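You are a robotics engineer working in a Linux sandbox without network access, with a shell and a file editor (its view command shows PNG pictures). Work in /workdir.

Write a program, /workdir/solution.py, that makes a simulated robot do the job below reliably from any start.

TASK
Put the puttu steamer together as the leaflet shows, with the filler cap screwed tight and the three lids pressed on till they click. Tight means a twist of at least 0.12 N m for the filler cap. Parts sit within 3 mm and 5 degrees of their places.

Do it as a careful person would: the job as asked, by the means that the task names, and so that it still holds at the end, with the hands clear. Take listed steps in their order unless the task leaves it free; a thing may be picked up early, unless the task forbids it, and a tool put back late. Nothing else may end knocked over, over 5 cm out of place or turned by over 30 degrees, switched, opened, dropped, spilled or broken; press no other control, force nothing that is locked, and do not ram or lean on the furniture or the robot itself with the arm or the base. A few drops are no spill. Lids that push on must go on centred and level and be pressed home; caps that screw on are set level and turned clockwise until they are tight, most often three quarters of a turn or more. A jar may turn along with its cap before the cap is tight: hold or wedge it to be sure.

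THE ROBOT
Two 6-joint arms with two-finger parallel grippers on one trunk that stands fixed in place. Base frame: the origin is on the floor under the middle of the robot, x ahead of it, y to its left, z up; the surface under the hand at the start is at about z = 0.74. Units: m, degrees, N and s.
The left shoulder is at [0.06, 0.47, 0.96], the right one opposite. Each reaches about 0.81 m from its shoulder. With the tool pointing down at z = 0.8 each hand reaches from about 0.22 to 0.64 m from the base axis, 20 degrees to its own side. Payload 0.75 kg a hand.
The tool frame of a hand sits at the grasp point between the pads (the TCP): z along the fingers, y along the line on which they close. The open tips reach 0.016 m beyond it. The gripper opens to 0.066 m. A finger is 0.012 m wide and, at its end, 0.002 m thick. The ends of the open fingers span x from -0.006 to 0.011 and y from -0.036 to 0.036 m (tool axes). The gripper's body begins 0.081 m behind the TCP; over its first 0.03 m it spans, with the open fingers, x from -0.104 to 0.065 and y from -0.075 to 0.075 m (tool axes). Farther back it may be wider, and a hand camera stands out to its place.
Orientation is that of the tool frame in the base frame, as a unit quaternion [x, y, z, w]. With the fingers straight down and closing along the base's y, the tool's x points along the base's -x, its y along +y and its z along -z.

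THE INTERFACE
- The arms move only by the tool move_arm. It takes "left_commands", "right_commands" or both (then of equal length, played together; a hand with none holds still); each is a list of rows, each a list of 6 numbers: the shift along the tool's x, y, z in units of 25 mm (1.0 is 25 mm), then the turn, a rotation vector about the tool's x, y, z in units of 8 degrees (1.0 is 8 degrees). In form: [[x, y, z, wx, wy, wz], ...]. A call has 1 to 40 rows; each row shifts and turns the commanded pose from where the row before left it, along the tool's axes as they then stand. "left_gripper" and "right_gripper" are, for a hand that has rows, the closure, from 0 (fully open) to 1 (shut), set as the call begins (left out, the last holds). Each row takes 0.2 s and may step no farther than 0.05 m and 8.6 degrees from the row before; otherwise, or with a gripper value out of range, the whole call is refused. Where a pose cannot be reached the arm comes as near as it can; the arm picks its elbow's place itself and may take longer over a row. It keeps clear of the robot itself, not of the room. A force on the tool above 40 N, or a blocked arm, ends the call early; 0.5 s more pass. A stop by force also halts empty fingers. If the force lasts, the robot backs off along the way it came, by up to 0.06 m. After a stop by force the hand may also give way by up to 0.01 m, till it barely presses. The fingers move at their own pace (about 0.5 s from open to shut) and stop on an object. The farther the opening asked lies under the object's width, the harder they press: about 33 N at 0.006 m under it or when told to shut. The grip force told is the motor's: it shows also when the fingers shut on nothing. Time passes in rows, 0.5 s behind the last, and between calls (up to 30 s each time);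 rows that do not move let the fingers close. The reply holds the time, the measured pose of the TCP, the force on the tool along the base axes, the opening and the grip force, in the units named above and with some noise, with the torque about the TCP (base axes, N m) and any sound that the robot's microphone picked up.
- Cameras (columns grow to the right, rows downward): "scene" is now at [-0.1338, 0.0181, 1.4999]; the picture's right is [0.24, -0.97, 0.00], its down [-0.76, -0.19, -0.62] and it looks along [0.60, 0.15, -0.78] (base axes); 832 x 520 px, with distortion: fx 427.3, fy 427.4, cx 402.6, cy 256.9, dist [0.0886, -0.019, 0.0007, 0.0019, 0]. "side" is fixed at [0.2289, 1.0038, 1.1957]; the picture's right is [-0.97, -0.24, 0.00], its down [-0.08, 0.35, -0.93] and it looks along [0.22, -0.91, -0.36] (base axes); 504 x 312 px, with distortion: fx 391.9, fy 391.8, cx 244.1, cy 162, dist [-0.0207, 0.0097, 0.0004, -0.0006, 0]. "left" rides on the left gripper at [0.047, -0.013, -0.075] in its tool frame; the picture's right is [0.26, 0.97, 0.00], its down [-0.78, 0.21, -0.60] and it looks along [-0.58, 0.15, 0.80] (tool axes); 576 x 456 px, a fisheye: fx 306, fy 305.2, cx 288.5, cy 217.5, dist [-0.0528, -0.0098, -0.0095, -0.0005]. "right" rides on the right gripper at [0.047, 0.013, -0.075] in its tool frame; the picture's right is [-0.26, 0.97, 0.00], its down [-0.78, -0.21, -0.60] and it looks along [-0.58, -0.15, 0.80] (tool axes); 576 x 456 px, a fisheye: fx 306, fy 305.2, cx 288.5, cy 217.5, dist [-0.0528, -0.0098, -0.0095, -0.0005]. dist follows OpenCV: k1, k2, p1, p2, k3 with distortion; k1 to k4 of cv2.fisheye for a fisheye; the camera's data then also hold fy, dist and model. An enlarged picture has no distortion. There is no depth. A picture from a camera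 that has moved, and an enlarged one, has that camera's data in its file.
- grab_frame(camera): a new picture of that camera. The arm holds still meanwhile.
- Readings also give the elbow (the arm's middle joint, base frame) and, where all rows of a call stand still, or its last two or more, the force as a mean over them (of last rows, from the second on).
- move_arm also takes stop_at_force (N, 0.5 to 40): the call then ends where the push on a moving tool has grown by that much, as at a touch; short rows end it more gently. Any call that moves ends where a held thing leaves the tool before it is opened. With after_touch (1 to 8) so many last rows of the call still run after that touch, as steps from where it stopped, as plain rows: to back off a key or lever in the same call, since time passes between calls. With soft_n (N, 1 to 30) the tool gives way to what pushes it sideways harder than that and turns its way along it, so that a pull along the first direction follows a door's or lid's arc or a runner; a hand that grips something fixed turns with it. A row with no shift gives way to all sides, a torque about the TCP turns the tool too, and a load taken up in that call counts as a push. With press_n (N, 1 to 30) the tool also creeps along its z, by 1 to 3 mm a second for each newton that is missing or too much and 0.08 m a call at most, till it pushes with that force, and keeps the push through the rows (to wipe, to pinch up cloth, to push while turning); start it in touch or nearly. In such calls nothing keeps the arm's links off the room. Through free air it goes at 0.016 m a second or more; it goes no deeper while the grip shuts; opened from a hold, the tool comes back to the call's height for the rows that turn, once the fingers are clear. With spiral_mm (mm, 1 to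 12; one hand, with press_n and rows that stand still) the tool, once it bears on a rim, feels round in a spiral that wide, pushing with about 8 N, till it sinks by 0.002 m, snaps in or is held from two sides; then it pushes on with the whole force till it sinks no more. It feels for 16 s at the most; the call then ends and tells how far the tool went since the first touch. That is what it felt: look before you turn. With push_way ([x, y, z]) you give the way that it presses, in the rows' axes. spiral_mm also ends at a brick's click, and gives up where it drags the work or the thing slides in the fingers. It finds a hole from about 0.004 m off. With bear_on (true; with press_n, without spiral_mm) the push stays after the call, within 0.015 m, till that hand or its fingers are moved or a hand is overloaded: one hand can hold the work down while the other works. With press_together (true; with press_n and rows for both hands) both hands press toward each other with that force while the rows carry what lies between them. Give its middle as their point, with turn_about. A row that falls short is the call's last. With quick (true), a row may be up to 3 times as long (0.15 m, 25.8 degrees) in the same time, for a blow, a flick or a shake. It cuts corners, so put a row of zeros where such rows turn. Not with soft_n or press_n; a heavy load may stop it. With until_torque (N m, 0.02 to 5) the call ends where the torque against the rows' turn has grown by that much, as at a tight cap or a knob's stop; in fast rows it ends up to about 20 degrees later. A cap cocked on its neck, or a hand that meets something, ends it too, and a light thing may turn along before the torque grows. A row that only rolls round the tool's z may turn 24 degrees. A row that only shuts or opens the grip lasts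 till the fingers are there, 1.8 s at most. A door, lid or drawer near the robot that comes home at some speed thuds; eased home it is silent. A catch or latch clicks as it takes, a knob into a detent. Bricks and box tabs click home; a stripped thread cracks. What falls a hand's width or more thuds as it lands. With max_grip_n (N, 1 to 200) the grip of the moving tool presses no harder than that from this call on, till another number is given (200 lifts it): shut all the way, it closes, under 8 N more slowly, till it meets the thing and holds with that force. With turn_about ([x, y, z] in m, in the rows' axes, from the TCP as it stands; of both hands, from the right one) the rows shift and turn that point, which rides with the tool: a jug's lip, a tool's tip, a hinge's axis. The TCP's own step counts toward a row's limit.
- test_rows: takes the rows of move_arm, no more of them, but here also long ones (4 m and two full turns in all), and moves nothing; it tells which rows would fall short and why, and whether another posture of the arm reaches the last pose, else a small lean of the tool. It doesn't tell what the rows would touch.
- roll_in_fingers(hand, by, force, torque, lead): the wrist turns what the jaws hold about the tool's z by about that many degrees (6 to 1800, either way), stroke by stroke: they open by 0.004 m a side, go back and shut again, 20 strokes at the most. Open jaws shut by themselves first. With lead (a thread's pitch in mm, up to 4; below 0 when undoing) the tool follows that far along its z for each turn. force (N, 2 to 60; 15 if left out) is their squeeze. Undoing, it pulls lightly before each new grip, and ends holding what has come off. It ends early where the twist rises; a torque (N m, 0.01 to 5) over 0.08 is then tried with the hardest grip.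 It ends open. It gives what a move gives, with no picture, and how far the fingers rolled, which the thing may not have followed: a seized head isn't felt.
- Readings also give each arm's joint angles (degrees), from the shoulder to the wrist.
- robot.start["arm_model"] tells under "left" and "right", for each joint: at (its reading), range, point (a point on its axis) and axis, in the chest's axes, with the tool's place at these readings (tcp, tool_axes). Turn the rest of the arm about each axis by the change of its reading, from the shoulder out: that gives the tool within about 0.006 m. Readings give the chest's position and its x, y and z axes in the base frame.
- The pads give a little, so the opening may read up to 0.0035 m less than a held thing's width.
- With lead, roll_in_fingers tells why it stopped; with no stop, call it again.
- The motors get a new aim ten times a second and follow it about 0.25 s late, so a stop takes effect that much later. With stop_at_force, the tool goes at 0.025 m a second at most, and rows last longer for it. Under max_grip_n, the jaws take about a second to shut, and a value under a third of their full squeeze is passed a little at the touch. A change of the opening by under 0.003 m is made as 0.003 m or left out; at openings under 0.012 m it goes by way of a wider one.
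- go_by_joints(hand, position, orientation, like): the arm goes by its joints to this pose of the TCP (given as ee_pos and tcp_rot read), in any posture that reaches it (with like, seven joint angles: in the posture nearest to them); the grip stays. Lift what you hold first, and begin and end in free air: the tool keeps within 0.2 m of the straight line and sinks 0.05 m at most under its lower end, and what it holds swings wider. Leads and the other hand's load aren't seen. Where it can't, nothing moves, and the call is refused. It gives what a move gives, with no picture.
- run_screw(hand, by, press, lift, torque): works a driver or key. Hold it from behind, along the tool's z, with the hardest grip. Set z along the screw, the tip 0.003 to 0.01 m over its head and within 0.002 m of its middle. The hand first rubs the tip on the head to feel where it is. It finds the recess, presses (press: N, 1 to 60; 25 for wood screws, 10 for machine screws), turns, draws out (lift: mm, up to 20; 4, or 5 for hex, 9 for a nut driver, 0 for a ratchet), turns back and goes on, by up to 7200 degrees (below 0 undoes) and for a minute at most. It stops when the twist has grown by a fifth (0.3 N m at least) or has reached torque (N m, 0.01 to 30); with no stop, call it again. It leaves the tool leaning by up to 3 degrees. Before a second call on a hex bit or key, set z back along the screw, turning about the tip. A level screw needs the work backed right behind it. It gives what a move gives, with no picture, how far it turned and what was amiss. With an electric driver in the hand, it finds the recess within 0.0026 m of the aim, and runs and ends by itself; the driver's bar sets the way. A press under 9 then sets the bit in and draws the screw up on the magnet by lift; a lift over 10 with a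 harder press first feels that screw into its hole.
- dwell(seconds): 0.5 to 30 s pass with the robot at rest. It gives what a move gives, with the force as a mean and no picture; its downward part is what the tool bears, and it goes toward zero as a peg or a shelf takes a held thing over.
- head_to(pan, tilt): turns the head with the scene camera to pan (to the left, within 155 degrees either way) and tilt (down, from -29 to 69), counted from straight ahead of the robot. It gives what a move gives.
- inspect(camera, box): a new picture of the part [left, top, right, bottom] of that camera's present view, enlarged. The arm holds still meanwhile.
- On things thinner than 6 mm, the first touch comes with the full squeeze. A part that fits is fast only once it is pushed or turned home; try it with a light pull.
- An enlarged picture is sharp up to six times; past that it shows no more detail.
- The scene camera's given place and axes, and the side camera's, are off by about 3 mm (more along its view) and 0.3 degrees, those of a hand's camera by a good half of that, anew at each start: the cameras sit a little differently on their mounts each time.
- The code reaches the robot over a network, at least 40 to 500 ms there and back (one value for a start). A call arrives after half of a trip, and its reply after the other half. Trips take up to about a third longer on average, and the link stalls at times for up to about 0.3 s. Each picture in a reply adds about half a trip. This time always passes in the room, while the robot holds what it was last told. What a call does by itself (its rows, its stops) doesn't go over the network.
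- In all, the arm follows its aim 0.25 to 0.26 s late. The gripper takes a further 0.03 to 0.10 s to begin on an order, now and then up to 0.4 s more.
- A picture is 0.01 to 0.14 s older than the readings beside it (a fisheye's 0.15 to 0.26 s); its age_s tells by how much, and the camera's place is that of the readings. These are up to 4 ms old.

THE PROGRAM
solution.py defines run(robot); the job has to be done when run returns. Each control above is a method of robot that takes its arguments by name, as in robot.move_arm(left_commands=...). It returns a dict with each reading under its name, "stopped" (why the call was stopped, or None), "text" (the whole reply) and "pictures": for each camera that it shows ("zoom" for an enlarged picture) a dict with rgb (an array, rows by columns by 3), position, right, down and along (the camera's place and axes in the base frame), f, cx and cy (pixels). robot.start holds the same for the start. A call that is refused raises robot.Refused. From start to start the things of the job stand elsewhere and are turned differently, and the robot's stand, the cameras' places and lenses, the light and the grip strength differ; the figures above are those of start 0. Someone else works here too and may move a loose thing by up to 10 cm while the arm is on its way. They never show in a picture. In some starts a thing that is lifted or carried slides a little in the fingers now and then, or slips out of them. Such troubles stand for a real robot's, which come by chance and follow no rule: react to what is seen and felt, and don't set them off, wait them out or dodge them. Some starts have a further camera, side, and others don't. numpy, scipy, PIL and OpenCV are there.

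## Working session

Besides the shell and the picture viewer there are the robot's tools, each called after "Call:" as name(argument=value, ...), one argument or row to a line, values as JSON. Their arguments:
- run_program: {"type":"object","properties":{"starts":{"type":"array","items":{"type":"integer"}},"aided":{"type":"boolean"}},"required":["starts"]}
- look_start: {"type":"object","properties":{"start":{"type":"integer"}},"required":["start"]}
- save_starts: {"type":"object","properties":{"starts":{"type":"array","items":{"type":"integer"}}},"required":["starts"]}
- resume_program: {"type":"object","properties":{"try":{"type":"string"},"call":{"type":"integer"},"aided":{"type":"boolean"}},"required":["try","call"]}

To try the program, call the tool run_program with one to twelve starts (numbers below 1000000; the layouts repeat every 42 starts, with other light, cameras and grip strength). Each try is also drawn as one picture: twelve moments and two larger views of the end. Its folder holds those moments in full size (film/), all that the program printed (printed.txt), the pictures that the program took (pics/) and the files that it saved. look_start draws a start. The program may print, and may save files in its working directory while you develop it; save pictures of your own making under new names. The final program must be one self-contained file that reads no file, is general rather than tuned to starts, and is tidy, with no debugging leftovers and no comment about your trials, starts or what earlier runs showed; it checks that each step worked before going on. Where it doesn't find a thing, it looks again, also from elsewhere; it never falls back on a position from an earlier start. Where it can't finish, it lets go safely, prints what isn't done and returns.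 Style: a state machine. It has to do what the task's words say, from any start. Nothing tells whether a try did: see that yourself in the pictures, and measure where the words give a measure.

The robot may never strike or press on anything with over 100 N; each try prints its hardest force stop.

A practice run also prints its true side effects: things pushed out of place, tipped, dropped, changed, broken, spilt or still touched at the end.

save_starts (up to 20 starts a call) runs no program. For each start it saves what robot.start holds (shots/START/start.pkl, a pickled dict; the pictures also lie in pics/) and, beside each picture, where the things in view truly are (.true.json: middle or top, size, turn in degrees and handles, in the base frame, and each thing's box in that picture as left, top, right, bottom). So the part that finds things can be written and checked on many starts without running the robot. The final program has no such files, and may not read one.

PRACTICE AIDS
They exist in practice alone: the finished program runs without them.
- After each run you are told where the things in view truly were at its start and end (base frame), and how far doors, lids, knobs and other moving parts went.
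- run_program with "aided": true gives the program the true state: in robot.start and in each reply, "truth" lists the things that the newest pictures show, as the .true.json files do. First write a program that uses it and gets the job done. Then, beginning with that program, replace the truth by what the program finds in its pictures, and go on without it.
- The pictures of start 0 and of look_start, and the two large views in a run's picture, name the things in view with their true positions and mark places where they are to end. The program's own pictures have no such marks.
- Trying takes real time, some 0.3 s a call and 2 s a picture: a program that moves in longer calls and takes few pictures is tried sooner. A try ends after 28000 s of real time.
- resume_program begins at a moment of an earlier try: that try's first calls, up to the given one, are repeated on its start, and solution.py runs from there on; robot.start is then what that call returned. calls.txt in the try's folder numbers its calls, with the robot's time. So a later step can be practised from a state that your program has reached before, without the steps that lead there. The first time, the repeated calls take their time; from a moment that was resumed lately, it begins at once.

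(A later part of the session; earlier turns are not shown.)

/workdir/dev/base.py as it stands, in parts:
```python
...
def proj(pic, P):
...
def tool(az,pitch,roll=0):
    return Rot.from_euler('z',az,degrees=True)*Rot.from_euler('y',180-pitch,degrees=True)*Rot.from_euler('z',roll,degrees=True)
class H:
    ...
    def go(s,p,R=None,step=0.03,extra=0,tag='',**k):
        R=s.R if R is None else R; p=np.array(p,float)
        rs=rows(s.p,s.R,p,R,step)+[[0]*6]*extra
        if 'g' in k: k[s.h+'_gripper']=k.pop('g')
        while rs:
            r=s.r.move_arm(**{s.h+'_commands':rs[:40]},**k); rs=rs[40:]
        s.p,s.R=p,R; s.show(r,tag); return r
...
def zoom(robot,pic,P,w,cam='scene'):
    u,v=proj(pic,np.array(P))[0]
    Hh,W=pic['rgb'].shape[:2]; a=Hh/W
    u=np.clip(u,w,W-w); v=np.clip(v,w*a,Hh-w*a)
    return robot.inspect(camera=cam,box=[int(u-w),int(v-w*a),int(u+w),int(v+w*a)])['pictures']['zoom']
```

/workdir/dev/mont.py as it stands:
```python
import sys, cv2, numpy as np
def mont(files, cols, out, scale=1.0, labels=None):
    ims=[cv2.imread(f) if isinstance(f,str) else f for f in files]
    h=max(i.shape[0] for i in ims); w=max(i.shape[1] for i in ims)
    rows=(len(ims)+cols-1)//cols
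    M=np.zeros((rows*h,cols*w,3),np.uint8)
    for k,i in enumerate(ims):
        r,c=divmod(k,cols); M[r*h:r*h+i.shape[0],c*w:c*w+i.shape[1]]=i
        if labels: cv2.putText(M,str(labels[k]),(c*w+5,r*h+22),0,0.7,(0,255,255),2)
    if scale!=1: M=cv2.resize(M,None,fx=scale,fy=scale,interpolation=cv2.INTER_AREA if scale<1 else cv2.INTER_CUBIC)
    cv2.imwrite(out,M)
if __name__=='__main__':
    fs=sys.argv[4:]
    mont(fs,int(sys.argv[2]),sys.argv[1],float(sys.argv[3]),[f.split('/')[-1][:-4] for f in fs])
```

```bash
cd /workdir; head -50 runs/004_start0/printed.txt | cut -c1-190 | sed 's/gap 0.066//' ; cd runs/004_start0/pics; python3 /workdir/dev/mont.py /workdir/tmp/m.png 2 1 $(ls *zoom.png | head -6)
```

```text
/workdir/runs/004_start0 ['.link', 'solution.py', 'printed.txt', 'pics'] True
go t 1.8 cmd [0.45 0.2  1.  ] err mm [-0.8  1.7  0.2] deg [-0.29  0.21  0.56] F [-7.5, 5.2, -3.0] q [34.5, 23.3, 0.0, 69.1, 0.3, 87.8, 0.0]  
zero t 2.9 cmd [0.45 0.2  1.  ] err mm [-0.5  1.5  0.4] deg [-0.29  0.21  0.56] F [-7.0, 4.4, -2.9] q [34.5, 23.3, 0.0, 68.9, 0.3, 87.8, 0.0]  
zero t 4.0 cmd [0.45 0.2  1.  ] err mm [-0.4  1.4  0.6] deg [-0.29  0.21  0.56] F [-6.8, 5.4, -2.7] q [34.5, 23.3, 0.0, 68.9, 0.3, 87.8, 0.0]  
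zero t 5.1 cmd [0.45 0.2  1.  ] err mm [-0.3  1.3  0.6] deg [-0.29  0.21  0.56] F [-6.9, 4.8, -3.1] q [34.5, 23.3, 0.0, 68.9, 0.3, 87.8, 0.0]  
zero t 6.2 cmd [0.45 0.2  1.  ] err mm [-0.3  1.2  0.7] deg [-0.29  0.21  0.56] F [-6.1, 4.7, -1.7] q [34.5, 23.4, 0.0, 68.8, 0.3, 87.8, 0.0]  
dwell5 t 12.1 cmd [0.45 0.2  1.  ] err mm [0.  0.7 1. ] deg [-0.33  0.1   0.56] F [-4.3, 2.8, -0.8] q [34.5, 23.4, 0.0, 68.7, 0.3, 87.9, 0.0]  
dwell10 t 23.0 cmd [0.45 0.2  1.  ] err mm [0.2 0.4 0.8] deg [-0.29  0.21  0.45] F [-1.7, 2.4, -0.4] q [34.5, 23.5, 0.0, 68.5, 0.4, 87.9, 0.0]  
[0.001, 0, 0] t 24.1 cmd [0.451 0.2   1.   ] err mm [-0.8  0.3  0.8] deg [-0.29  0.21  0.45] F [-4.6, 2.9, -1.9] q [34.5, 23.5, 0.0, 68.5, 0.4, 88.0, 0.0]  
[0.001, 0, 0] t 25.2 cmd [0.452 0.2   1.   ] err mm [-1.7  0.3  0.5] deg [-0.29  0.21  0.45] F [-6.9, 4.3, -3.1] q [34.5, 23.6, 0.0, 68.5, 0.4, 88.0, -0.1]  
[0.001, 0, 0] t 26.4 cmd [0.453 0.2   1.   ] err mm [-2.1  0.  -0.3] deg [-0.29  0.21  0.45] F [-8.0, 5.2, -3.9] q [34.5, 23.8, 0.0, 68.2, 0.4, 88.0, -0.2]  
[0.001, 0, 0] t 27.5 cmd [0.454 0.2   1.   ] err mm [-1.3 -0.4  0.6] deg [-0.29  0.21  0.31] F [-8.0, 5.8, -2.9] q [34.4, 24.1, 0.0, 67.6, 0.4, 88.3, -0.3]  
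[0.001, 0, 0] t 28.6 cmd [0.455 0.2   1.   ] err mm [-1.9 -0.1  0.7] deg [-0.29  0.21  0.31] F [-6.9, 5.2, -2.9] q [34.4, 24.1, 0.0, 67.6, 0.4, 88.3, -0.4]  
[0.001, 0, 0] t 29.7 cmd [0.456 0.2   1.   ] err mm [-1.7  0.6  0.7] deg [-0.29  0.21  0.31] F [-8.3, 4.7, -3.4] q [34.2, 24.3, 0.0, 67.4, 0.4, 88.4, -0.5]  
[0.001, 0, 0] t 30.8 cmd [0.457 0.2   1.   ] err mm [-1.7  0.   0.5] deg [-0.29  0.21  0.45] F [-7.4, 4.8, -3.6] q [34.2, 24.6, 0.0, 66.9, 0.4, 88.6, -0.5]  
[0.001, 0, 0] t 31.9 cmd [0.458 0.2   1.   ] err mm [-2.1 -0.5  0.7] deg [-0.29  0.21  0.45] F [-8.3, 5.6, -3.5] q [34.2, 24.8, 0.0, 66.6, 0.4, 88.7, -0.5]  
[-0.001, 0, 0] t 33.0 cmd [0.457 0.2   1.   ] err mm [-0.7 -0.2  0.7] deg [-0.29  0.21  0.31] F [-3.8, 3.5, -1.1] q [34.1, 24.8, 0.0, 66.5, 0.4, 88.7, -0.6]  
[-0.001, 0, 0] t 34.1 cmd [0.456 0.2   1.   ] err mm [ 0.4 -0.2  0.7] deg [-0.29  0.21  0.31] F [-0.3, 0.9, 1.0] q [34.1, 24.8, 0.0, 66.5, 0.4, 88.7, -0.6]  
[-0.001, 0, 0] t 35.3 cmd [0.455 0.2   1.   ] err mm [ 1.4 -0.2  0.5] deg [-0.29  0.21  0.31] F [0.8, -2.3, 2.3] q [34.1, 24.8, 0.0, 66.5, 0.4, 88.7, -0.6]  
[-0.001, 0, 0] t 36.4 cmd [0.454 0.2   1.   ] err mm [ 2.2 -0.1 -0.3] deg [-0.26  0.32  0.31] F [5.2, -2.8, 2.8] q [34.1, 24.8, 0.0, 66.7, 0.4, 88.6, -0.6]  
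[-0.001, 0, 0] t 37.5 cmd [0.453 0.2   1.   ] err mm [ 2.3  0.1 -1.9] deg [-0.08  0.51  0.31] F [5.4, -3.6, 3.6] q [34.1, 24.8, 0.0, 67.0, 0.4, 88.5, -0.6]  
[-0.001, 0, 0] t 38.6 cmd [0.452 0.2   1.   ] err mm [ 2.7  0.4 -2.8] deg [-0.08  0.51  0.31] F [6.8, -4.2, 2.7] q [34.2, 24.8, 0.0, 67.2, 0.4, 88.5, -0.6]  
[-0.001, 0, 0] t 39.7 cmd [0.451 0.2   1.   ] err mm [ 2.   0.  -5.5] deg [0.17 0.91 0.31] F [8.7, -5.4, 2.8] q [34.3, 24.8, 0.0, 67.7, 0.4, 88.3, -0.4]  
[-0.001, 0, 0] t 40.8 cmd [0.45 0.2  1.  ] err mm [ 2.4  0.2 -7. ] deg [0.17 0.91 0.31] F [9.0, -5.7, 2.0] q [34.3, 24.8, 0.0, 68.0, 0.4, 88.2, -0.4]  
[0, 0.001, 0] t 41.9 cmd [0.45  0.201 1.   ] err mm [ 1.7 -0.4 -7.7] deg [0.34 1.09 0.31] F [9.7, -7.1, 1.7] q [34.3, 24.7, 0.0, 68.2, 0.4, 88.1, -0.4]  
[0, 0.001, 0] t 43.0 cmd [0.45  0.202 1.   ] err mm [ 1.5 -1.3 -8.2] deg [0.34 1.09 0.31] F [9.8, -6.0, 1.9] q [34.3, 24.7, 0.0, 68.4, 0.4, 88.0, -0.4]  
[0, 0.001, 0] t 44.1 cmd [0.45  0.203 1.   ] err mm [ 1.1 -2.  -7.9] deg [0.34 1.09 0.31] F [10.0, -8.1, 2.7] q [34.3, 24.5, 0.0, 68.6, 0.4, 88.0, -0.4]  
[0, 0.001, 0] t 45.2 cmd [0.45  0.204 1.   ] err mm [ 0.8 -2.6 -8.5] deg [0.34 1.09 0.31] F [8.8, -7.1, 1.0] q [34.3, 24.5, 0.0, 68.8, 0.4, 87.8, -0.4]  
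[0, 0.001, 0] t 46.3 cmd [0.45  0.205 1.   ] err mm [ 0.6 -2.4 -8. ] deg [0.34 1.09 0.31] F [10.2, -7.5, 1.4] q [34.2, 24.3, 0.0, 69.1, 0.4, 87.8, -0.5]  
[0, 0.001, 0] t 47.5 cmd [0.45  0.206 1.   ] err mm [ 0.5 -2.1 -7.6] deg [0.2  1.02 0.31] F [10.1, -6.6, 2.2] q [34.1, 24.1, 0.0, 69.3, 0.4, 87.8, -0.7]  
[0, 0.001, 0] t 48.5 cmd [0.45  0.207 1.   ] err mm [ 0.8 -2.9 -7.9] deg [0.2  1.02 0.31] F [8.6, -8.2, 1.5] q [34.0, 24.0, 0.0, 69.4, 0.4, 87.6, -0.7]  
[0, 0.001, 0] t 49.6 cmd [0.45  0.208 1.   ] err mm [ 0.9 -2.4 -8.5] deg [0.34 1.09 0.31] F [9.2, -6.0, 0.6] q [33.9, 23.9, 0.0, 69.6, 0.4, 87.5, -0.8]  
[0, -0.001, 0] t 50.8 cmd [0.45  0.207 1.   ] err mm [ 0.8 -1.4 -8.4] deg [0.2  1.02 0.31] F [9.4, -6.0, 1.5] q [33.9, 23.9, 0.0, 69.7, 0.4, 87.5, -0.8]  
[0, -0.001, 0] t 51.9 cmd [0.45  0.206 1.   ] err mm [ 0.7 -0.3 -8.3] deg [0.2  1.02 0.31] F [5.6, -3.9, 0.6] q [33.9, 23.9, 0.0, 69.7, 0.4, 87.5, -0.8]  
[0, -0.001, 0] t 53.0 cmd [0.45  0.205 1.   ] err mm [ 0.7  0.7 -8. ] deg [0.13 1.16 0.31] F [1.2, -0.3, -0.8] q [33.9, 23.8, 0.0, 69.7, 0.4, 87.5, -0.8]  
[0, -0.001, 0] t 54.1 cmd [0.45  0.204 1.   ] err mm [ 0.7  1.7 -7.5] deg [0.13 1.16 0.31] F [-2.3, 1.6, -3.6] q [33.9, 23.8, 0.0, 69.7, 0.4, 87.5, -0.8]  
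[0, -0.001, 0] t 55.2 cmd [0.45  0.203 1.   ] err mm [-0.3  1.  -7.4] deg [0.17 0.91 0.31] F [-0.9, 1.2, -2.1] q [34.1, 23.8, 0.0, 69.6, 0.4, 87.6, -0.6]  
[0, -0.001, 0] t 56.3 cmd [0.45  0.202 1.   ] err mm [-0.3  1.1 -6.4] deg [0.17 0.91 0.31] F [-3.5, 2.8, -4.1] q [34.2, 23.8, 0.0, 69.4, 0.4, 87.6, -0.5]  
[0, -0.001, 0] t 57.4 cmd [0.45  0.201 1.   ] err mm [-0.2  1.9 -6. ] deg [0.17 0.91 0.31] F [-3.1, 2.3, -3.8] q [34.2, 23.8, 0.0, 69.4, 0.4, 87.6, -0.5]  
[0, -0.001, 0] t 58.5 cmd [0.45 0.2  1.  ] err mm [ 0.   1.4 -3.3] deg [-0.05  0.62  0.34] F [-6.1, 3.3, -3.4] q [34.4, 23.8, 0.0, 68.9, 0.4, 87.8, -0.4]  
[0, 0, 0.001] t 59.6 cmd [0.45  0.2   1.001] err mm [-0.3  1.2 -3.9] deg [-0.05  0.62  0.45] F [-5.2, 4.0, -3.2] q [34.4, 23.8, 0.0, 68.8, 0.4, 88.0, -0.3]  
[0, 0, 0.001] t 60.8 cmd [0.45  0.2   1.002] err mm [-0.6  1.1 -4.1] deg [-0.05  0.62  0.31] F [-4.7, 4.3, -3.6] q [34.4, 23.8, 0.0, 68.7, 0.4, 88.1, -0.3]  
[0, 0, 0.001] t 61.9 cmd [0.45  0.2   1.003] err mm [-0.7  1.2 -4.5] deg [-0.01  0.73  0.31] F [-4.5, 3.4, -4.4] q [34.4, 23.8, 0.0, 68.6, 0.4, 88.3, -0.3]  
[0, 0, 0.001] t 63.0 cmd [0.45  0.2   1.004] err mm [-0.3  1.1 -4.3] deg [-0.05  0.62  0.31] F [-4.9, 4.3, -3.5] q [34.4, 23.8, 0.0, 68.3, 0.4, 88.5, -0.3]  
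[0, 0, 0.001] t 64.1 cmd [0.45  0.2   1.005] err mm [-0.5  1.1 -4.6] deg [-0.01  0.73  0.31] F [-4.9, 3.4, -4.4] q [34.4, 23.8, 0.0, 68.2, 0.4, 88.6, -0.3]  
[0, 0, 0.001] t 65.2 cmd [0.45  0.2   1.006] err mm [-0.6  1.2 -5.2] deg [-0.01  0.73  0.31] F [-5.4, 3.6, -3.7] q [34.4, 23.8, 0.0, 68.1, 0.4, 88.8, -0.3]  
[0, 0, 0.001] t 66.3 cmd [0.45  0.2   1.007] err mm [-0.6  1.1 -5. ] deg [-0.12  0.76  0.31] F [-5.1, 2.9, -3.7] q [34.4, 23.8, 0.0, 67.9, 0.4, 89.0, -0.3]  
[0, 0, 0.001] t 67.4 cmd [0.45  0.2   1.008] err mm [ 0.   0.9 -3.5] deg [-0.12  0.76  0.31] F [-6.2, 3.4, -3.7] q [34.4, 23.8, 0.0, 67.4, 0.4, 89.3, -0.3]  
[0, 0, -0.001] t 68.5 cmd [0.45  0.2   1.007] err mm [ 0.1  0.9 -2.3] deg [-0.16  0.65  0.31] F [-1.9, 3.1, -1.0] q [34.4, 23.8, 0.0, 67.3, 0.4, 89.4, -0.3]  
[0, 0, -0.001] t 69.6 cmd [0.45  0.2   1.006] err mm [ 0.2  0.8 -1.2] deg [-0.16  0.65  0.31] F [-1.2, 1.4, 0.3] q [34.4, 23.8, 0.0, 67.3, 0.5, 89.3, -0.3]  
```

View /workdir/tmp/m.png

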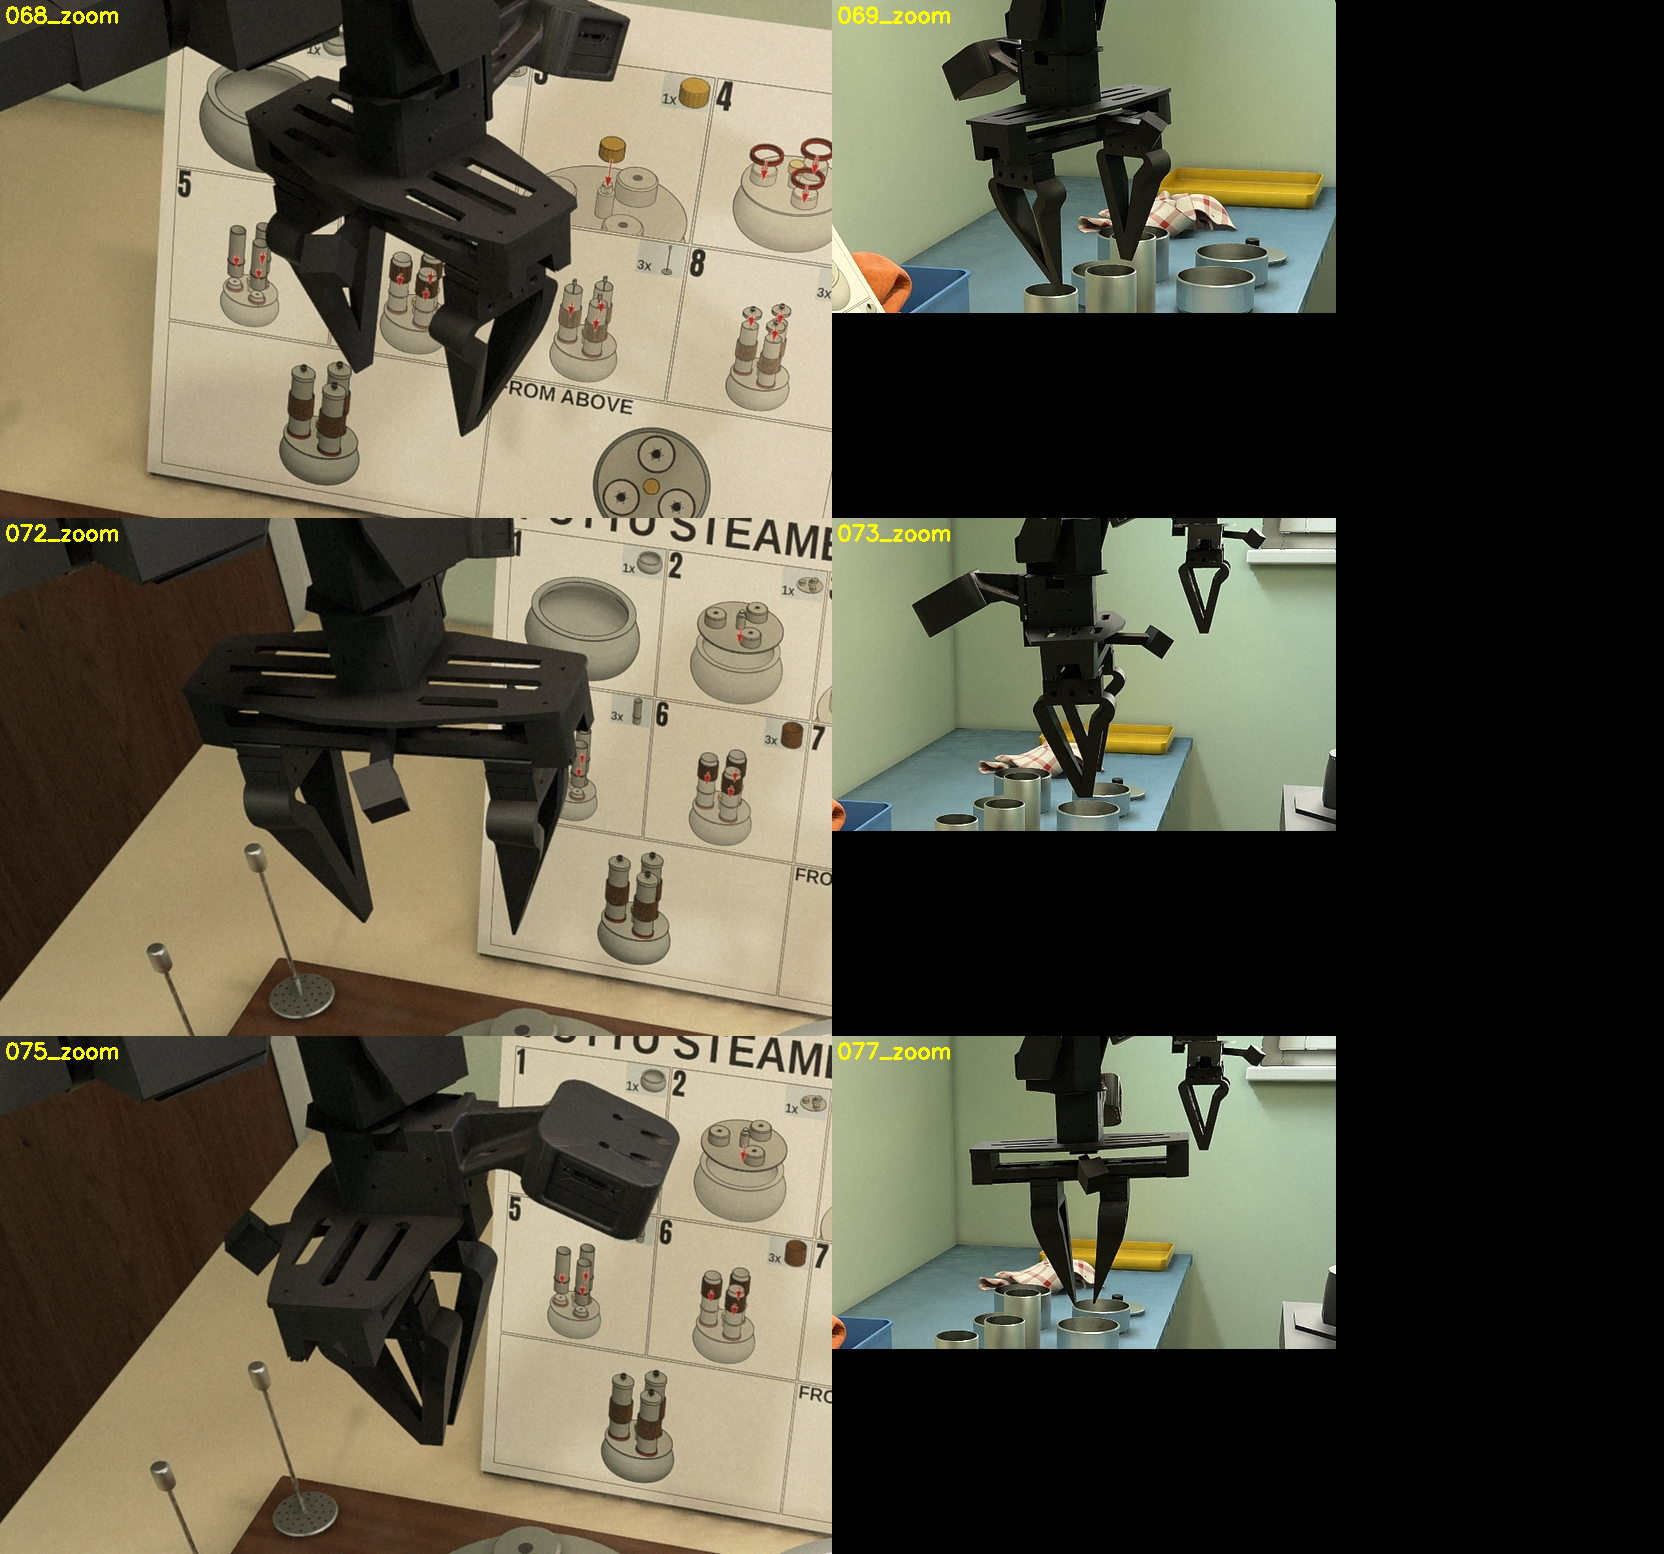

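```bash
cd /workdir; cat > dev/e2.py <<'E'
def run(robot):
    s=robot.start; pic=s['pictures']['scene']; side=s['pictures']['side']
    T=s['truth']; LOG=[]
    L=H(robot,'left'); Rr=H(robot,'right')
    L.go([0.30,0.60,1.10],tool(0,0)); Rr.go([0.25,-0.45,1.10],tool(0,0))
    seen=set()
    for t in T:
        if t['name'] in seen: continue
        seen.add(t['name'])
        big=t['name'] in ('puttu pot','nozzle plate','puttu tube','stemmed sieve')
        LOG.append((t['name'],'scene',zoom(robot,pic,t['centre'],70),None))
        u,v=proj(side,np.array(t['centre']))[0]
        if 0<u<504 and 0<v<312: LOG.append((t['name'],'side',zoom(robot,side,t['centre'],65 if big else 42,'side'),None))
    pot=np.array([t['centre'] for t in T if t['name']=='puttu pot'][0])
    pl=np.array([t['centre'] for t in T if t['name']=='nozzle plate'][0])
    def shot(Hn,p,R,**k):
        Hn.go(p,R,**k)
        r=robot.grab_frame(camera=Hn.h)
        LOG.append(('hand',Hn.h,r['pictures'][Hn.h],{k:v for k,v in Hn.last.items() if k!='pictures'}))
    def at(p,z): return np.array([p[0],p[1],z])
    shot(L,at(pl,0.98),tool(0,0))
    shot(L,at(pl,0.88),tool(0,0))
    shot(L,at(pl,0.88),tool(0,0,80))
    shot(L,at(pl,0.88),tool(0,0,160))
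    shot(L,at(pl,0.88),tool(-15,0,-80))
    shot(L,at(pl,0.90),tool(-15,0,-160))
    shot(L,at(pl,0.90),tool(-15,20,-160))
    shot(L,at(pl,0.90),tool(-15,20,0))
    shot(L,[0.36,0.35,0.88],tool(-20,0))
    shot(L,[0.36,0.35,0.96],tool(-20,0))
    shot(L,[0.36,0.15,0.92],tool(-45,0))
    shot(L,at(pot,0.92),tool(-35,0))
    shot(L,at(pot,0.92),tool(-35,25))
    shot(L,at(pot,1.02),tool(-35,0))
    shot(L,at(pot,1.05),tool(-35,25))
    shot(L,at(pot,1.05),tool(-35,25,-160))
    shot(L,at(pot,1.12),tool(-35,35,-160))
    shot(L,at(pot,1.12),tool(-35,35,160-360+35))
    shot(L,at(pot,1.0),tool(-35,10,-90))
    shot(L,[0.36,0.02,0.92],tool(-50,20))
    shot(L,[0.44,0.02,0.95],tool(-50,30))
    L.go([0.30,0.60,1.10],tool(0,0))
    shot(Rr,[0.36,-0.15,0.98],tool(45,0))
    shot(Rr,[0.36,-0.15,0.88],tool(45,0))
    shot(Rr,[0.36,-0.0,0.90],tool(55,20))
    shot(Rr,[0.45,-0.1,0.96],tool(40,20))
    shot(Rr,[0.52,-0.1,0.98],tool(40,30))
    shot(Rr,[0.52,-0.1,0.98],tool(40,30,160))
    shot(Rr,[0.45,-0.2,0.98],tool(30,0,90))
    pickle.dump(dict(log=LOG,truth=T,start=s),open('log.pkl','wb'))
E
cat dev/base.py dev/e2.py > solution.py
```

```text
(no output)
```

Call:
run_program(
  starts=[0,4,12],
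  aided=true,
)

```text
start 0: the program ran to its end; ended at 104 s after 75 calls; force stops 0; side effects: none; picture: runs/005_start0/film.png
truly, at the start (base frame, m): puttu pot middle [0.442, 0.128, 0.794], turned 90.0 degrees; nozzle plate middle [0.467, 0.346, 0.774], turned -75.0 degrees; sealing ring middle [0.294, 0.418, 0.755], turned 90.0 degrees; puttu tube middle [0.553, -0.045, 0.827], turned -80.0 degrees; coir sleeve middle [0.407, -0.032, 0.777], turned 90.0 degrees; stemmed sieve middle [0.538, 0.524, 0.814], turned -74.0 degrees; sealing ring middle [0.306, 0.328, 0.755], turned 175.0 degrees; puttu tube middle [0.517, -0.127, 0.827], turned 90.0 degrees; coir sleeve middle [0.426, -0.13, 0.777], turned -176.0 degrees; stemmed sieve middle [0.444, 0.538, 0.814], turned 5.0 degrees; sealing ring middle [0.294, 0.238, 0.755], turned 90.0 degrees; puttu tube middle [0.53, -0.276, 0.827], turned 45.0 degrees; coir sleeve middle [0.428, -0.265, 0.777], turned -129.0 degrees; stemmed sieve middle [0.301, 0.5, 0.814], turned 70.0 degrees; filler cap middle [0.286, 0.167, 0.759], turned 113.0 degrees; tube lid middle [0.287, 0.014, 0.765], turned 64.0 degrees
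truly, at the end (base frame, m): puttu pot middle [0.442, 0.128, 0.794], turned 90.0 degrees; nozzle plate middle [0.467, 0.346, 0.774], turned -75.0 degrees; sealing ring middle [0.294, 0.418, 0.755], turned 90.0 degrees; puttu tube middle [0.553, -0.045, 0.827], turned -80.0 degrees; coir sleeve middle [0.407, -0.032, 0.777], turned 90.0 degrees; stemmed sieve middle [0.538, 0.524, 0.814], turned -74.0 degrees; sealing ring middle [0.306, 0.328, 0.755], turned 175.0 degrees; puttu tube middle [0.517, -0.127, 0.827], turned 90.0 degrees; coir sleeve middle [0.426, -0.13, 0.777], turned -176.0 degrees; stemmed sieve middle [0.444, 0.538, 0.814], turned 5.0 degrees; sealing ring middle [0.294, 0.238, 0.755], turned 90.0 degrees; puttu tube middle [0.53, -0.276, 0.827], turned 45.0 degrees; coir sleeve middle [0.428, -0.265, 0.777], turned -129.0 degrees; stemmed sieve middle [0.301, 0.5, 0.814], turned 70.0 degrees; filler cap middle [0.286, 0.167, 0.759], turned 113.0 degrees; tube lid middle [0.287, 0.014, 0.765], turned 64.0 degrees
 [   7.68   29.32 -160.84] F [5.0, -4.0, 1.6] q [40.4, 9.3, 0.0, 84.9, -17.6, 97.6, -158.6] gap 0.066 
 t 57.8 cmd [0.442 0.128 1.05 ] err mm [-66.2 142.4  17.7] deg [  12.64   26.51 -161.3 ] F [-8.0, 5.9, -5.3] q [37.3, 23.5, 0.0, 61.6, -11.5, 125.2, -161.1] gap 0.066 
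 t 63.9 cmd [0.442 0.128 1.05 ] err mm [-66.7 142.2  18.1] deg [  12.23   26.42 -161.34] F [-0.1, 0.3, -0.4] q [37.3, 23.6, 0.0, 61.4, -11.3, 125.6, -1.0] gap 0.066 
 t 65.6 cmd [0.442 0.128 1.12 ] err mm [-66.6 142.2 -51.9] deg [  25.07   20.08 -162.61] F [-0.8, 0.3, -0.7] q [37.3, 23.6, 0.0, 61.4, -11.3, 125.6, -1.0] gap 0.066 
 t 67.3 cmd [0.442 0.128 1.12 ] err mm [-66.6 142.1 -52. ] deg [  25.16   20.04 -162.88] F [3.4, -1.7, 1.5] q [37.3, 23.6, 0.0, 61.4, -11.3, 125.6, 3.8] gap 0.066 
 t 71.2 cmd [0.442 0.128 1.   ] err mm [-34.5 174.5 -47. ] deg [  24.89   21.06 -162.17] F [6.8, -5.3, 0.5] q [35.7, 12.2, 0.0, 97.4, -20.0, 78.5, -67.2] gap 0.066 
 t 75.5 cmd [0.36 0.02 0.92] err mm [102.9 406.2  12.6] deg [  28.4    18.7  -150.56] F [-4.0, 1.3, 0.2] q [17.6, 18.5, 0.0, 93.6, -24.2, 79.1, -175.1] gap 0.066 
 t 77.8 cmd [0.44 0.02 0.95] err mm [-48.2 368.4 -25.8] deg [  28.91   19.26 -151.1 ] F [4.5, -1.2, -1.4] q [25.8, 16.7, 0.0, 100.2, -20.9, 87.4, -166.9] gap 0.066 
 t 81.1 cmd [0.3 0.6 1.1] err mm [ 214.9 -394.8 -133.3] deg [  3.56 -35.28 174.6 ] F [-4.7, 3.8, -0.4] q [36.6, 58.2, 0.0, 15.8, -19.8, 120.1, -153.1] gap 0.066 
 t 84.4 cmd [ 0.36 -0.15  0.98] err mm [-0.6 -2.   0.8] deg [ 0.06  0.15 -0.59] F [-4.7, -5.6, -1.3] q [46.7, 16.3, 0.0, 83.3, 0.1, 80.5, 2.1] gap 0.066 
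 t 86.7 cmd [ 0.36 -0.15  0.88] err mm [1.9 0.5 5.7] deg [ 0.3  -0.12 -0.59] F [1.0, 0.7, 3.0] q [46.7, 22.3, 0.0, 93.4, 0.1, 64.1, 2.1] gap 0.066 
 t 89.4 cmd [ 0.36 -0.    0.9 ] err mm [-1.1 -3.7 -0.9] deg [-0.73  0.42 -0.17] F [-4.0, -6.6, 0.4] q [57.7, 30.9, 0.0, 78.3, -1.4, 51.7, 3.5] gap 0.066 
 t 91.9 cmd [ 0.45 -0.1   0.96] err mm [ -1.7  -2.2 -15.4] deg [-1.37  1.26 -0.02] F [0.1, 0.2, -3.6] q [44.0, 25.1, 0.0, 78.7, -1.6, 58.0, 4.5] gap 0.066 
 t 94.0 cmd [ 0.52 -0.1   0.98] err mm [-2.4 -3.4 -1.9] deg [-0.58  0.71 -0.02] F [-6.8, -6.2, -0.1] q [38.4, 27.8, 0.0, 70.9, 0.9, 52.3, -1.9] gap 0.066 
 t 100.1 cmd [ 0.52 -0.1   0.98] err mm [-0.1 -0.3 -0.9] deg [-0.07  0.2  -0.11] F [-4.0, -4.0, -0.7] q [38.5, 28.1, 0.0, 70.3, 1.0, 51.8, 158.1] gap 0.066 
 t 103.6 cmd [ 0.45 -0.2   0.98] err mm [ 2.2  2.2 -8.8] deg [ 0.    0.92 -0.57] F [7.8, 5.6, -0.4] q [34.6, 25.3, 0.0, 71.3, 0.5, 84.1, 95.0] gap 0.066

start 4: the program ran to its end; ended at 71 s after 75 calls; force stops 0; side effects: none; picture: runs/005_start4/film.png
truly, at the start (base frame, m): puttu pot middle [0.491, 0.18, 0.794], turned 89.0 degrees; nozzle plate middle [0.497, 0.402, 0.774], turned -7.0 degrees; sealing ring middle [0.334, 0.467, 0.755], turned -162.0 degrees; puttu tube middle [0.604, 0.021, 0.827], turned -42.0 degrees; coir sleeve middle [0.452, 0.021, 0.777], turned 89.0 degrees; stemmed sieve middle [0.575, 0.553, 0.814], turned 89.0 degrees; sealing ring middle [0.324, 0.381, 0.755], turned -158.0 degrees; puttu tube middle [0.559, -0.077, 0.827], turned 89.0 degrees; coir sleeve middle [0.461, -0.06, 0.777], turned -98.0 degrees; stemmed sieve middle [0.306, 0.546, 0.814], turned 86.0 degrees; sealing ring middle [0.345, 0.252, 0.755], turned -52.0 degrees;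 puttu tube middle [0.523, -0.222, 0.827], turned 89.0 degrees; coir sleeve middle [0.428, -0.223, 0.777], turned -9.0 degrees; stemmed sieve middle [0.368, 0.572, 0.814], turned 179.0 degrees; filler cap middle [0.365, 0.318, 0.759], turned -93.0 degrees; tube lid middle [0.309, 0.083, 0.765], turned -13.0 degrees
truly, at the end (base frame, m): puttu pot middle [0.491, 0.18, 0.794], turned 89.0 degrees; nozzle plate middle [0.497, 0.402, 0.774], turned -7.0 degrees; sealing ring middle [0.334, 0.467, 0.755], turned -162.0 degrees; puttu tube middle [0.604, 0.021, 0.827], turned -42.0 degrees; coir sleeve middle [0.452, 0.021, 0.777], turned 89.0 degrees; stemmed sieve middle [0.575, 0.553, 0.814], turned 89.0 degrees; sealing ring middle [0.324, 0.381, 0.755], turned -158.0 degrees; puttu tube middle [0.559, -0.077, 0.827], turned 89.0 degrees; coir sleeve middle [0.461, -0.06, 0.777], turned -98.0 degrees; stemmed sieve middle [0.306, 0.546, 0.814], turned 86.0 degrees; sealing ring middle [0.345, 0.252, 0.755], turned -52.0 degrees; puttu tube middle [0.523, -0.222, 0.827], turned 89.0 degrees; coir sleeve middle [0.428, -0.223, 0.777], turned -9.0 degrees; stemmed sieve middle [0.368, 0.572, 0.814], turned 179.0 degrees; filler cap middle [0.365, 0.318, 0.759], turned -93.0 degrees; tube lid middle [0.309, 0.083, 0.765], turned -13.0 degrees
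5.13   28.32 -150.9 ] F [6.8, -4.9, 1.1] q [39.1, 16.9, 0.0, 80.2, -15.6, 97.1, -149.2] gap 0.0661 
 t 36.8 cmd [0.491 0.18  1.05 ] err mm [-92.4  73.7 -11.8] deg [  10.24   25.79 -151.59] F [-9.2, 5.0, -2.5] q [35.1, 31.0, 0.0, 54.9, -6.4, 125.3, -151.3] gap 0.0661 
 t 42.0 cmd [0.491 0.18  1.05 ] err mm [-91.8  74.6 -12.2] deg [   9.85   25.94 -151.45] F [1.3, -1.1, 1.7] q [35.0, 31.2, 0.0, 54.6, -6.4, 125.6, 8.7] gap 0.0661 
 t 42.9 cmd [0.491 0.18  1.12 ] err mm [-91.7  74.6 -82.3] deg [  22.76   20.94 -152.58] F [-1.0, 0.5, 0.0] q [35.0, 31.3, 0.0, 54.6, -6.4, 125.6, 8.7] gap 0.0661 
 t 43.8 cmd [0.491 0.18  1.12 ] err mm [-91.8  74.4 -82.3] deg [  22.64   20.92 -152.86] F [-2.8, 3.0, -1.4] q [35.0, 31.3, 0.0, 54.6, -6.3, 125.6, 13.5] gap 0.0661 
 t 46.9 cmd [0.491 0.18  1.   ] err mm [-68.5 108.9 -78.9] deg [  21.76   21.87 -152.54] F [6.5, -5.0, -1.3] q [35.2, 19.9, 0.0, 92.4, -18.2, 78.9, -57.8] gap 0.0661 
 t 50.4 cmd [0.36 0.02 0.92] err mm [115.2 461.2   5.8] deg [  25.46   20.05 -142.21] F [-3.9, 1.2, -0.2] q [9.5, 21.1, 0.0, 90.9, -23.8, 79.6, -174.9] gap 0.0661 
 t 51.6 cmd [0.44 0.02 0.95] err mm [-29.2 413.1 -34.3] deg [  25.32   20.36 -143.14] F [7.5, -2.0, -2.2] q [17.3, 19.6, 0.0, 97.4, -20.3, 87.7, -167.3] gap 0.0661 
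 t 54.1 cmd [0.3 0.6 1.1] err mm [ 253.1 -321.7 -140.4] deg [  -6.45   33.12 -170.85] F [-0.3, 0.8, 1.0] q [27.4, 58.2, 0.0, 17.0, -18.9, 118.7, -153.8] gap 0.0661 
 t 57.1 cmd [ 0.36 -0.15  0.98] err mm [-2.3 -1.8  0.7] deg [-0.04  0.11 -0.23] F [-5.1, -5.9, -2.2] q [46.9, 16.1, 0.0, 83.7, 0.1, 80.3, 2.0] gap 0.0661 
 t 58.5 cmd [ 0.36 -0.15  0.88] err mm [2.3 2.7 5.4] deg [ 0.43 -0.44 -0.08] F [1.0, 0.3, 2.4] q [46.9, 22.5, 0.0, 93.1, 0.0, 63.9, 1.9] gap 0.0661 
 t 60.4 cmd [ 0.36 -0.    0.9 ] err mm [-1.7 -2.4  0.2] deg [-0.71  0.28  0.07] F [-4.5, -7.6, 0.6] q [57.9, 30.9, 0.0, 78.1, -1.4, 51.7, 3.4] gap 0.0661 
 t 62.1 cmd [ 0.45 -0.1   0.96] err mm [ -0.4  -1.7 -16.4] deg [-1.06  1.13 -0.1 ] F [0.6, 0.8, -4.9] q [43.9, 25.3, 0.0, 78.7, -1.5, 57.7, 4.5] gap 0.0661 
 t 63.3 cmd [ 0.52 -0.1   0.98] err mm [-2.  -3.9 -1.9] deg [-0.35  0.68 -0.31] F [-6.3, -5.6, -1.9] q [38.3, 27.7, 0.0, 71.0, 1.0, 52.0, -1.8] gap 0.0661 
 t 68.6 cmd [ 0.52 -0.1   0.98] err mm [0.3 0.4 0.8] deg [-0.05 -0.03  0.22] F [0.4, 2.0, 1.4] q [38.5, 28.1, 0.0, 70.1, 1.1, 51.7, 157.9] gap 0.0661 
 t 71.3 cmd [ 0.45 -0.2   0.98] err mm [ 2.   2.3 -7. ] deg [-0.05  0.82 -0.67] F [7.7, 5.2, -0.5] q [34.6, 25.2, 0.0, 71.2, 0.5, 84.3, 95.1] gap 0.0661

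start 12: the program ran to its end; ended at 82 s after 75 calls; force stops 0; side effects: none; picture: runs/005_start12/film.png
truly, at the start (base frame, m): puttu pot middle [0.492, 0.178, 0.794], turned 90.0 degrees; nozzle plate middle [0.517, 0.396, 0.774], turned -75.0 degrees; sealing ring middle [0.344, 0.468, 0.755], turned 90.0 degrees; puttu tube middle [0.543, 0.017, 0.827], turned 93.0 degrees; coir sleeve middle [0.457, 0.018, 0.777], turned 90.0 degrees; stemmed sieve middle [0.543, 0.568, 0.814], turned -156.0 degrees; sealing ring middle [0.344, 0.378, 0.755], turned 90.0 degrees; puttu tube middle [0.559, -0.085, 0.827], turned 149.0 degrees; coir sleeve middle [0.438, -0.066, 0.777], turned -79.0 degrees; stemmed sieve middle [0.46, 0.569, 0.814], turned -49.0 degrees; sealing ring middle [0.33, 0.216, 0.755], turned -116.0 degrees; puttu tube middle [0.569, -0.189, 0.827], turned -171.0 degrees; coir sleeve middle [0.474, -0.18, 0.777], turned -148.0 degrees; stemmed sieve middle [0.387, 0.579, 0.814], turned 170.0 degrees; filler cap middle [0.317, 0.116, 0.759], turned 20.0 degrees; tube lid middle [0.337, 0.027, 0.765], turned -180.0 degrees
truly, at the end (base frame, m): puttu pot middle [0.492, 0.178, 0.794], turned 90.0 degrees; nozzle plate middle [0.517, 0.396, 0.774], turned -75.0 degrees; sealing ring middle [0.344, 0.468, 0.755], turned 90.0 degrees; puttu tube middle [0.543, 0.017, 0.827], turned 93.0 degrees; coir sleeve middle [0.457, 0.018, 0.777], turned 90.0 degrees; stemmed sieve middle [0.543, 0.568, 0.814], turned -156.0 degrees; sealing ring middle [0.344, 0.378, 0.755], turned 90.0 degrees; puttu tube middle [0.559, -0.085, 0.827], turned 149.0 degrees; coir sleeve middle [0.438, -0.066, 0.777], turned -79.0 degrees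; stemmed sieve middle [0.46, 0.569, 0.814], turned -49.0 degrees; sealing ring middle [0.33, 0.216, 0.755], turned -116.0 degrees; puttu tube middle [0.569, -0.189, 0.827], turned -171.0 degrees; coir sleeve middle [0.474, -0.18, 0.777], turned -148.0 degrees; stemmed sieve middle [0.387, 0.579, 0.814], turned 170.0 degrees; filler cap middle [0.317, 0.116, 0.759], turned 20.0 degrees; tube lid middle [0.337, 0.027, 0.765], turned -180.0 degrees
] deg [   5.11   28.25 -150.22] F [6.0, -5.4, 1.8] q [38.2, 20.6, 0.0, 74.4, -15.9, 99.0, -150.0] gap 0.066 
 t 43.8 cmd [0.492 0.178 1.05 ] err mm [-76.2  72.8 -12.3] deg [  14.21   25.05 -151.52] F [-10.0, 6.6, -3.5] q [35.0, 33.7, 0.0, 49.8, -8.8, 125.4, -152.4] gap 0.066 
 t 49.3 cmd [0.492 0.178 1.05 ] err mm [-74.2  72.1 -13.9] deg [  13.65   24.83 -151.51] F [-3.6, 3.5, -0.7] q [34.8, 34.4, 0.0, 49.0, -8.4, 125.7, 7.5] gap 0.066 
 t 50.4 cmd [0.492 0.178 1.12 ] err mm [-74.2  72.1 -83.9] deg [  26.42   19.9  -152.4 ] F [-4.5, 3.0, -1.0] q [34.8, 34.4, 0.0, 49.0, -8.4, 125.7, 7.5] gap 0.066 
 t 51.5 cmd [0.492 0.178 1.12 ] err mm [-74.2  72.1 -83.8] deg [  26.27   19.94 -152.6 ] F [-1.1, 0.4, 0.8] q [34.8, 34.4, 0.0, 48.9, -8.4, 125.8, 12.4] gap 0.066 
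 t 54.9 cmd [0.492 0.178 1.   ] err mm [-43.2 106.2 -80. ] deg [  25.82   20.59 -152.02] F [8.2, -5.8, 0.0] q [34.4, 22.7, 0.0, 88.2, -20.0, 77.6, -58.0] gap 0.066 
 t 58.6 cmd [0.36 0.02 0.92] err mm [146.2 456.1   7.4] deg [  29.13   18.34 -140.6 ] F [-7.6, 1.7, 0.0] q [9.5, 24.9, 0.0, 84.2, -23.8, 79.6, -174.0] gap 0.066 
 t 60.2 cmd [0.44 0.02 0.95] err mm [  1.3 407.5 -37.4] deg [  29.25   19.   -142.37] F [7.7, -1.8, -1.5] q [17.1, 23.3, 0.0, 91.6, -21.1, 86.9, -166.9] gap 0.066 
 t 62.6 cmd [0.3 0.6 1.1] err mm [ 263.5 -309.1 -141. ] deg [  -5.09   34.03 -171.89] F [-3.6, 2.3, 0.8] q [26.1, 58.8, 0.0, 15.8, -20.3, 117.8, -156.8] gap 0.066 
 t 65.7 cmd [ 0.36 -0.15  0.98] err mm [-2.6 -3.7 -2.9] deg [-0.04  0.11 -0.33] F [-5.3, -5.2, -1.5] q [46.7, 16.0, 0.0, 84.6, 0.1, 79.6, 1.9] gap 0.066 
 t 67.5 cmd [ 0.36 -0.15  0.88] err mm [1.9 1.3 2.8] deg [ 0.58 -0.5  -0.23] F [1.3, 1.6, 2.9] q [46.7, 22.3, 0.0, 93.8, 0.1, 63.1, 1.9] gap 0.066 
 t 69.6 cmd [ 0.36 -0.    0.9 ] err mm [-0.8 -3.3  0.5] deg [-0.49  0.14 -0.03] F [-3.1, -7.0, -0.9] q [57.7, 30.7, 0.0, 78.5, -1.3, 51.3, 3.2] gap 0.066 
 t 71.5 cmd [ 0.45 -0.1   0.96] err mm [ -1.5  -0.1 -16.8] deg [-1.13  1.2   0.16] F [0.4, 0.1, -4.0] q [44.1, 25.5, 0.0, 78.4, -1.5, 57.9, 4.6] gap 0.066 
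 t 73.1 cmd [ 0.52 -0.1   0.98] err mm [-3.  -1.6 -3.2] deg [-0.35  0.65  0.17] F [-5.8, -6.1, -0.3] q [38.5, 27.9, 0.0, 71.0, 1.2, 51.8, -2.1] gap 0.066 
 t 78.6 cmd [ 0.52 -0.1   0.98] err mm [-1.1 -0.5 -1.7] deg [-0.3   0.48  0.1 ] F [-5.5, -5.0, -1.7] q [38.5, 28.2, 0.0, 70.2, 1.1, 52.2, 158.0] gap 0.066 
 t 81.5 cmd [ 0.45 -0.2   0.98] err mm [ 1.6  2.9 -8. ] deg [ 0.05  0.77 -0.26] F [8.3, 5.1, 0.7] q [34.7, 25.1, 0.0, 71.5, 0.5, 83.9, 94.9] gap 0.066
```

```bash
ls -l --time-style=full-iso /workdir/runs/*/solution.py /workdir/runs/*/film.png
```

```text
-rw-r--r-- 1 agent agent 1122238 1970-01-01 00:00:00.000000000 +0000 /workdir/runs/003_start0/film.png
-rw-r--r-- 1 agent agent    1852 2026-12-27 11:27:49.617204789 +0000 /workdir/runs/003_start0/solution.py
-rw-r--r-- 1 agent agent 1333090 1970-01-01 00:00:00.000000000 +0000 /workdir/runs/004_start0/film.png
-rw-r--r-- 1 agent agent    3400 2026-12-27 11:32:04.384284677 +0000 /workdir/runs/004_start0/solution.py
-rw-r--r-- 1 agent agent 1423701 1970-01-01 00:00:00.000000000 +0000 /workdir/runs/005_start0/film.png
-rw-r--r-- 1 agent agent    4734 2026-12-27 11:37:08.391831946 +0000 /workdir/runs/005_start0/solution.py
-rw-r--r-- 1 agent agent 1325966 1970-01-01 00:00:00.000000000 +0000 /workdir/runs/005_start12/film.png
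-rw-r--r-- 1 agent agent    4734 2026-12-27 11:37:10.681302756 +0000 /workdir/runs/005_start12/solution.py
-rw-r--r-- 1 agent agent 1334533 1970-01-01 00:00:00.000000000 +0000 /workdir/runs/005_start4/film.png
-rw-r--r-- 1 agent agent    4734 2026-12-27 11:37:07.980138648 +0000 /workdir/runs/005_start4/solution.py
```

```bash
cd /workdir; python3 - <<'E'
import pickle,sys,cv2
sys.path.insert(0,'dev')
from mont import mont
ims=[];lab=[]
for s in (12,4):
    d=pickle.load(open(f'runs/005_start{s}/log.pkl','rb'))
    for n,c,p,r in d['log']:
        if c=='side': ims.append(p['rgb'][...,::-1].copy()); lab.append(f'{s} {n}')
mont(ims,4,'tmp/m.png',1,lab)
d=pickle.load(open(f'runs/005_start12/log.pkl','rb'))
ims=[p['rgb'][...,::-1].copy() for n,c,p,r in d['log'] if n=='hand']
mont([ims[i] for i in (0,1,2,3,8,9,10,11,22,23,24,25,26,27,13,14)],4,'tmp/m2.png',0.85,[0,1,2,3,8,9,10,11,22,23,24,25,26,27,13,14])
E
```

```text
(no output)
```

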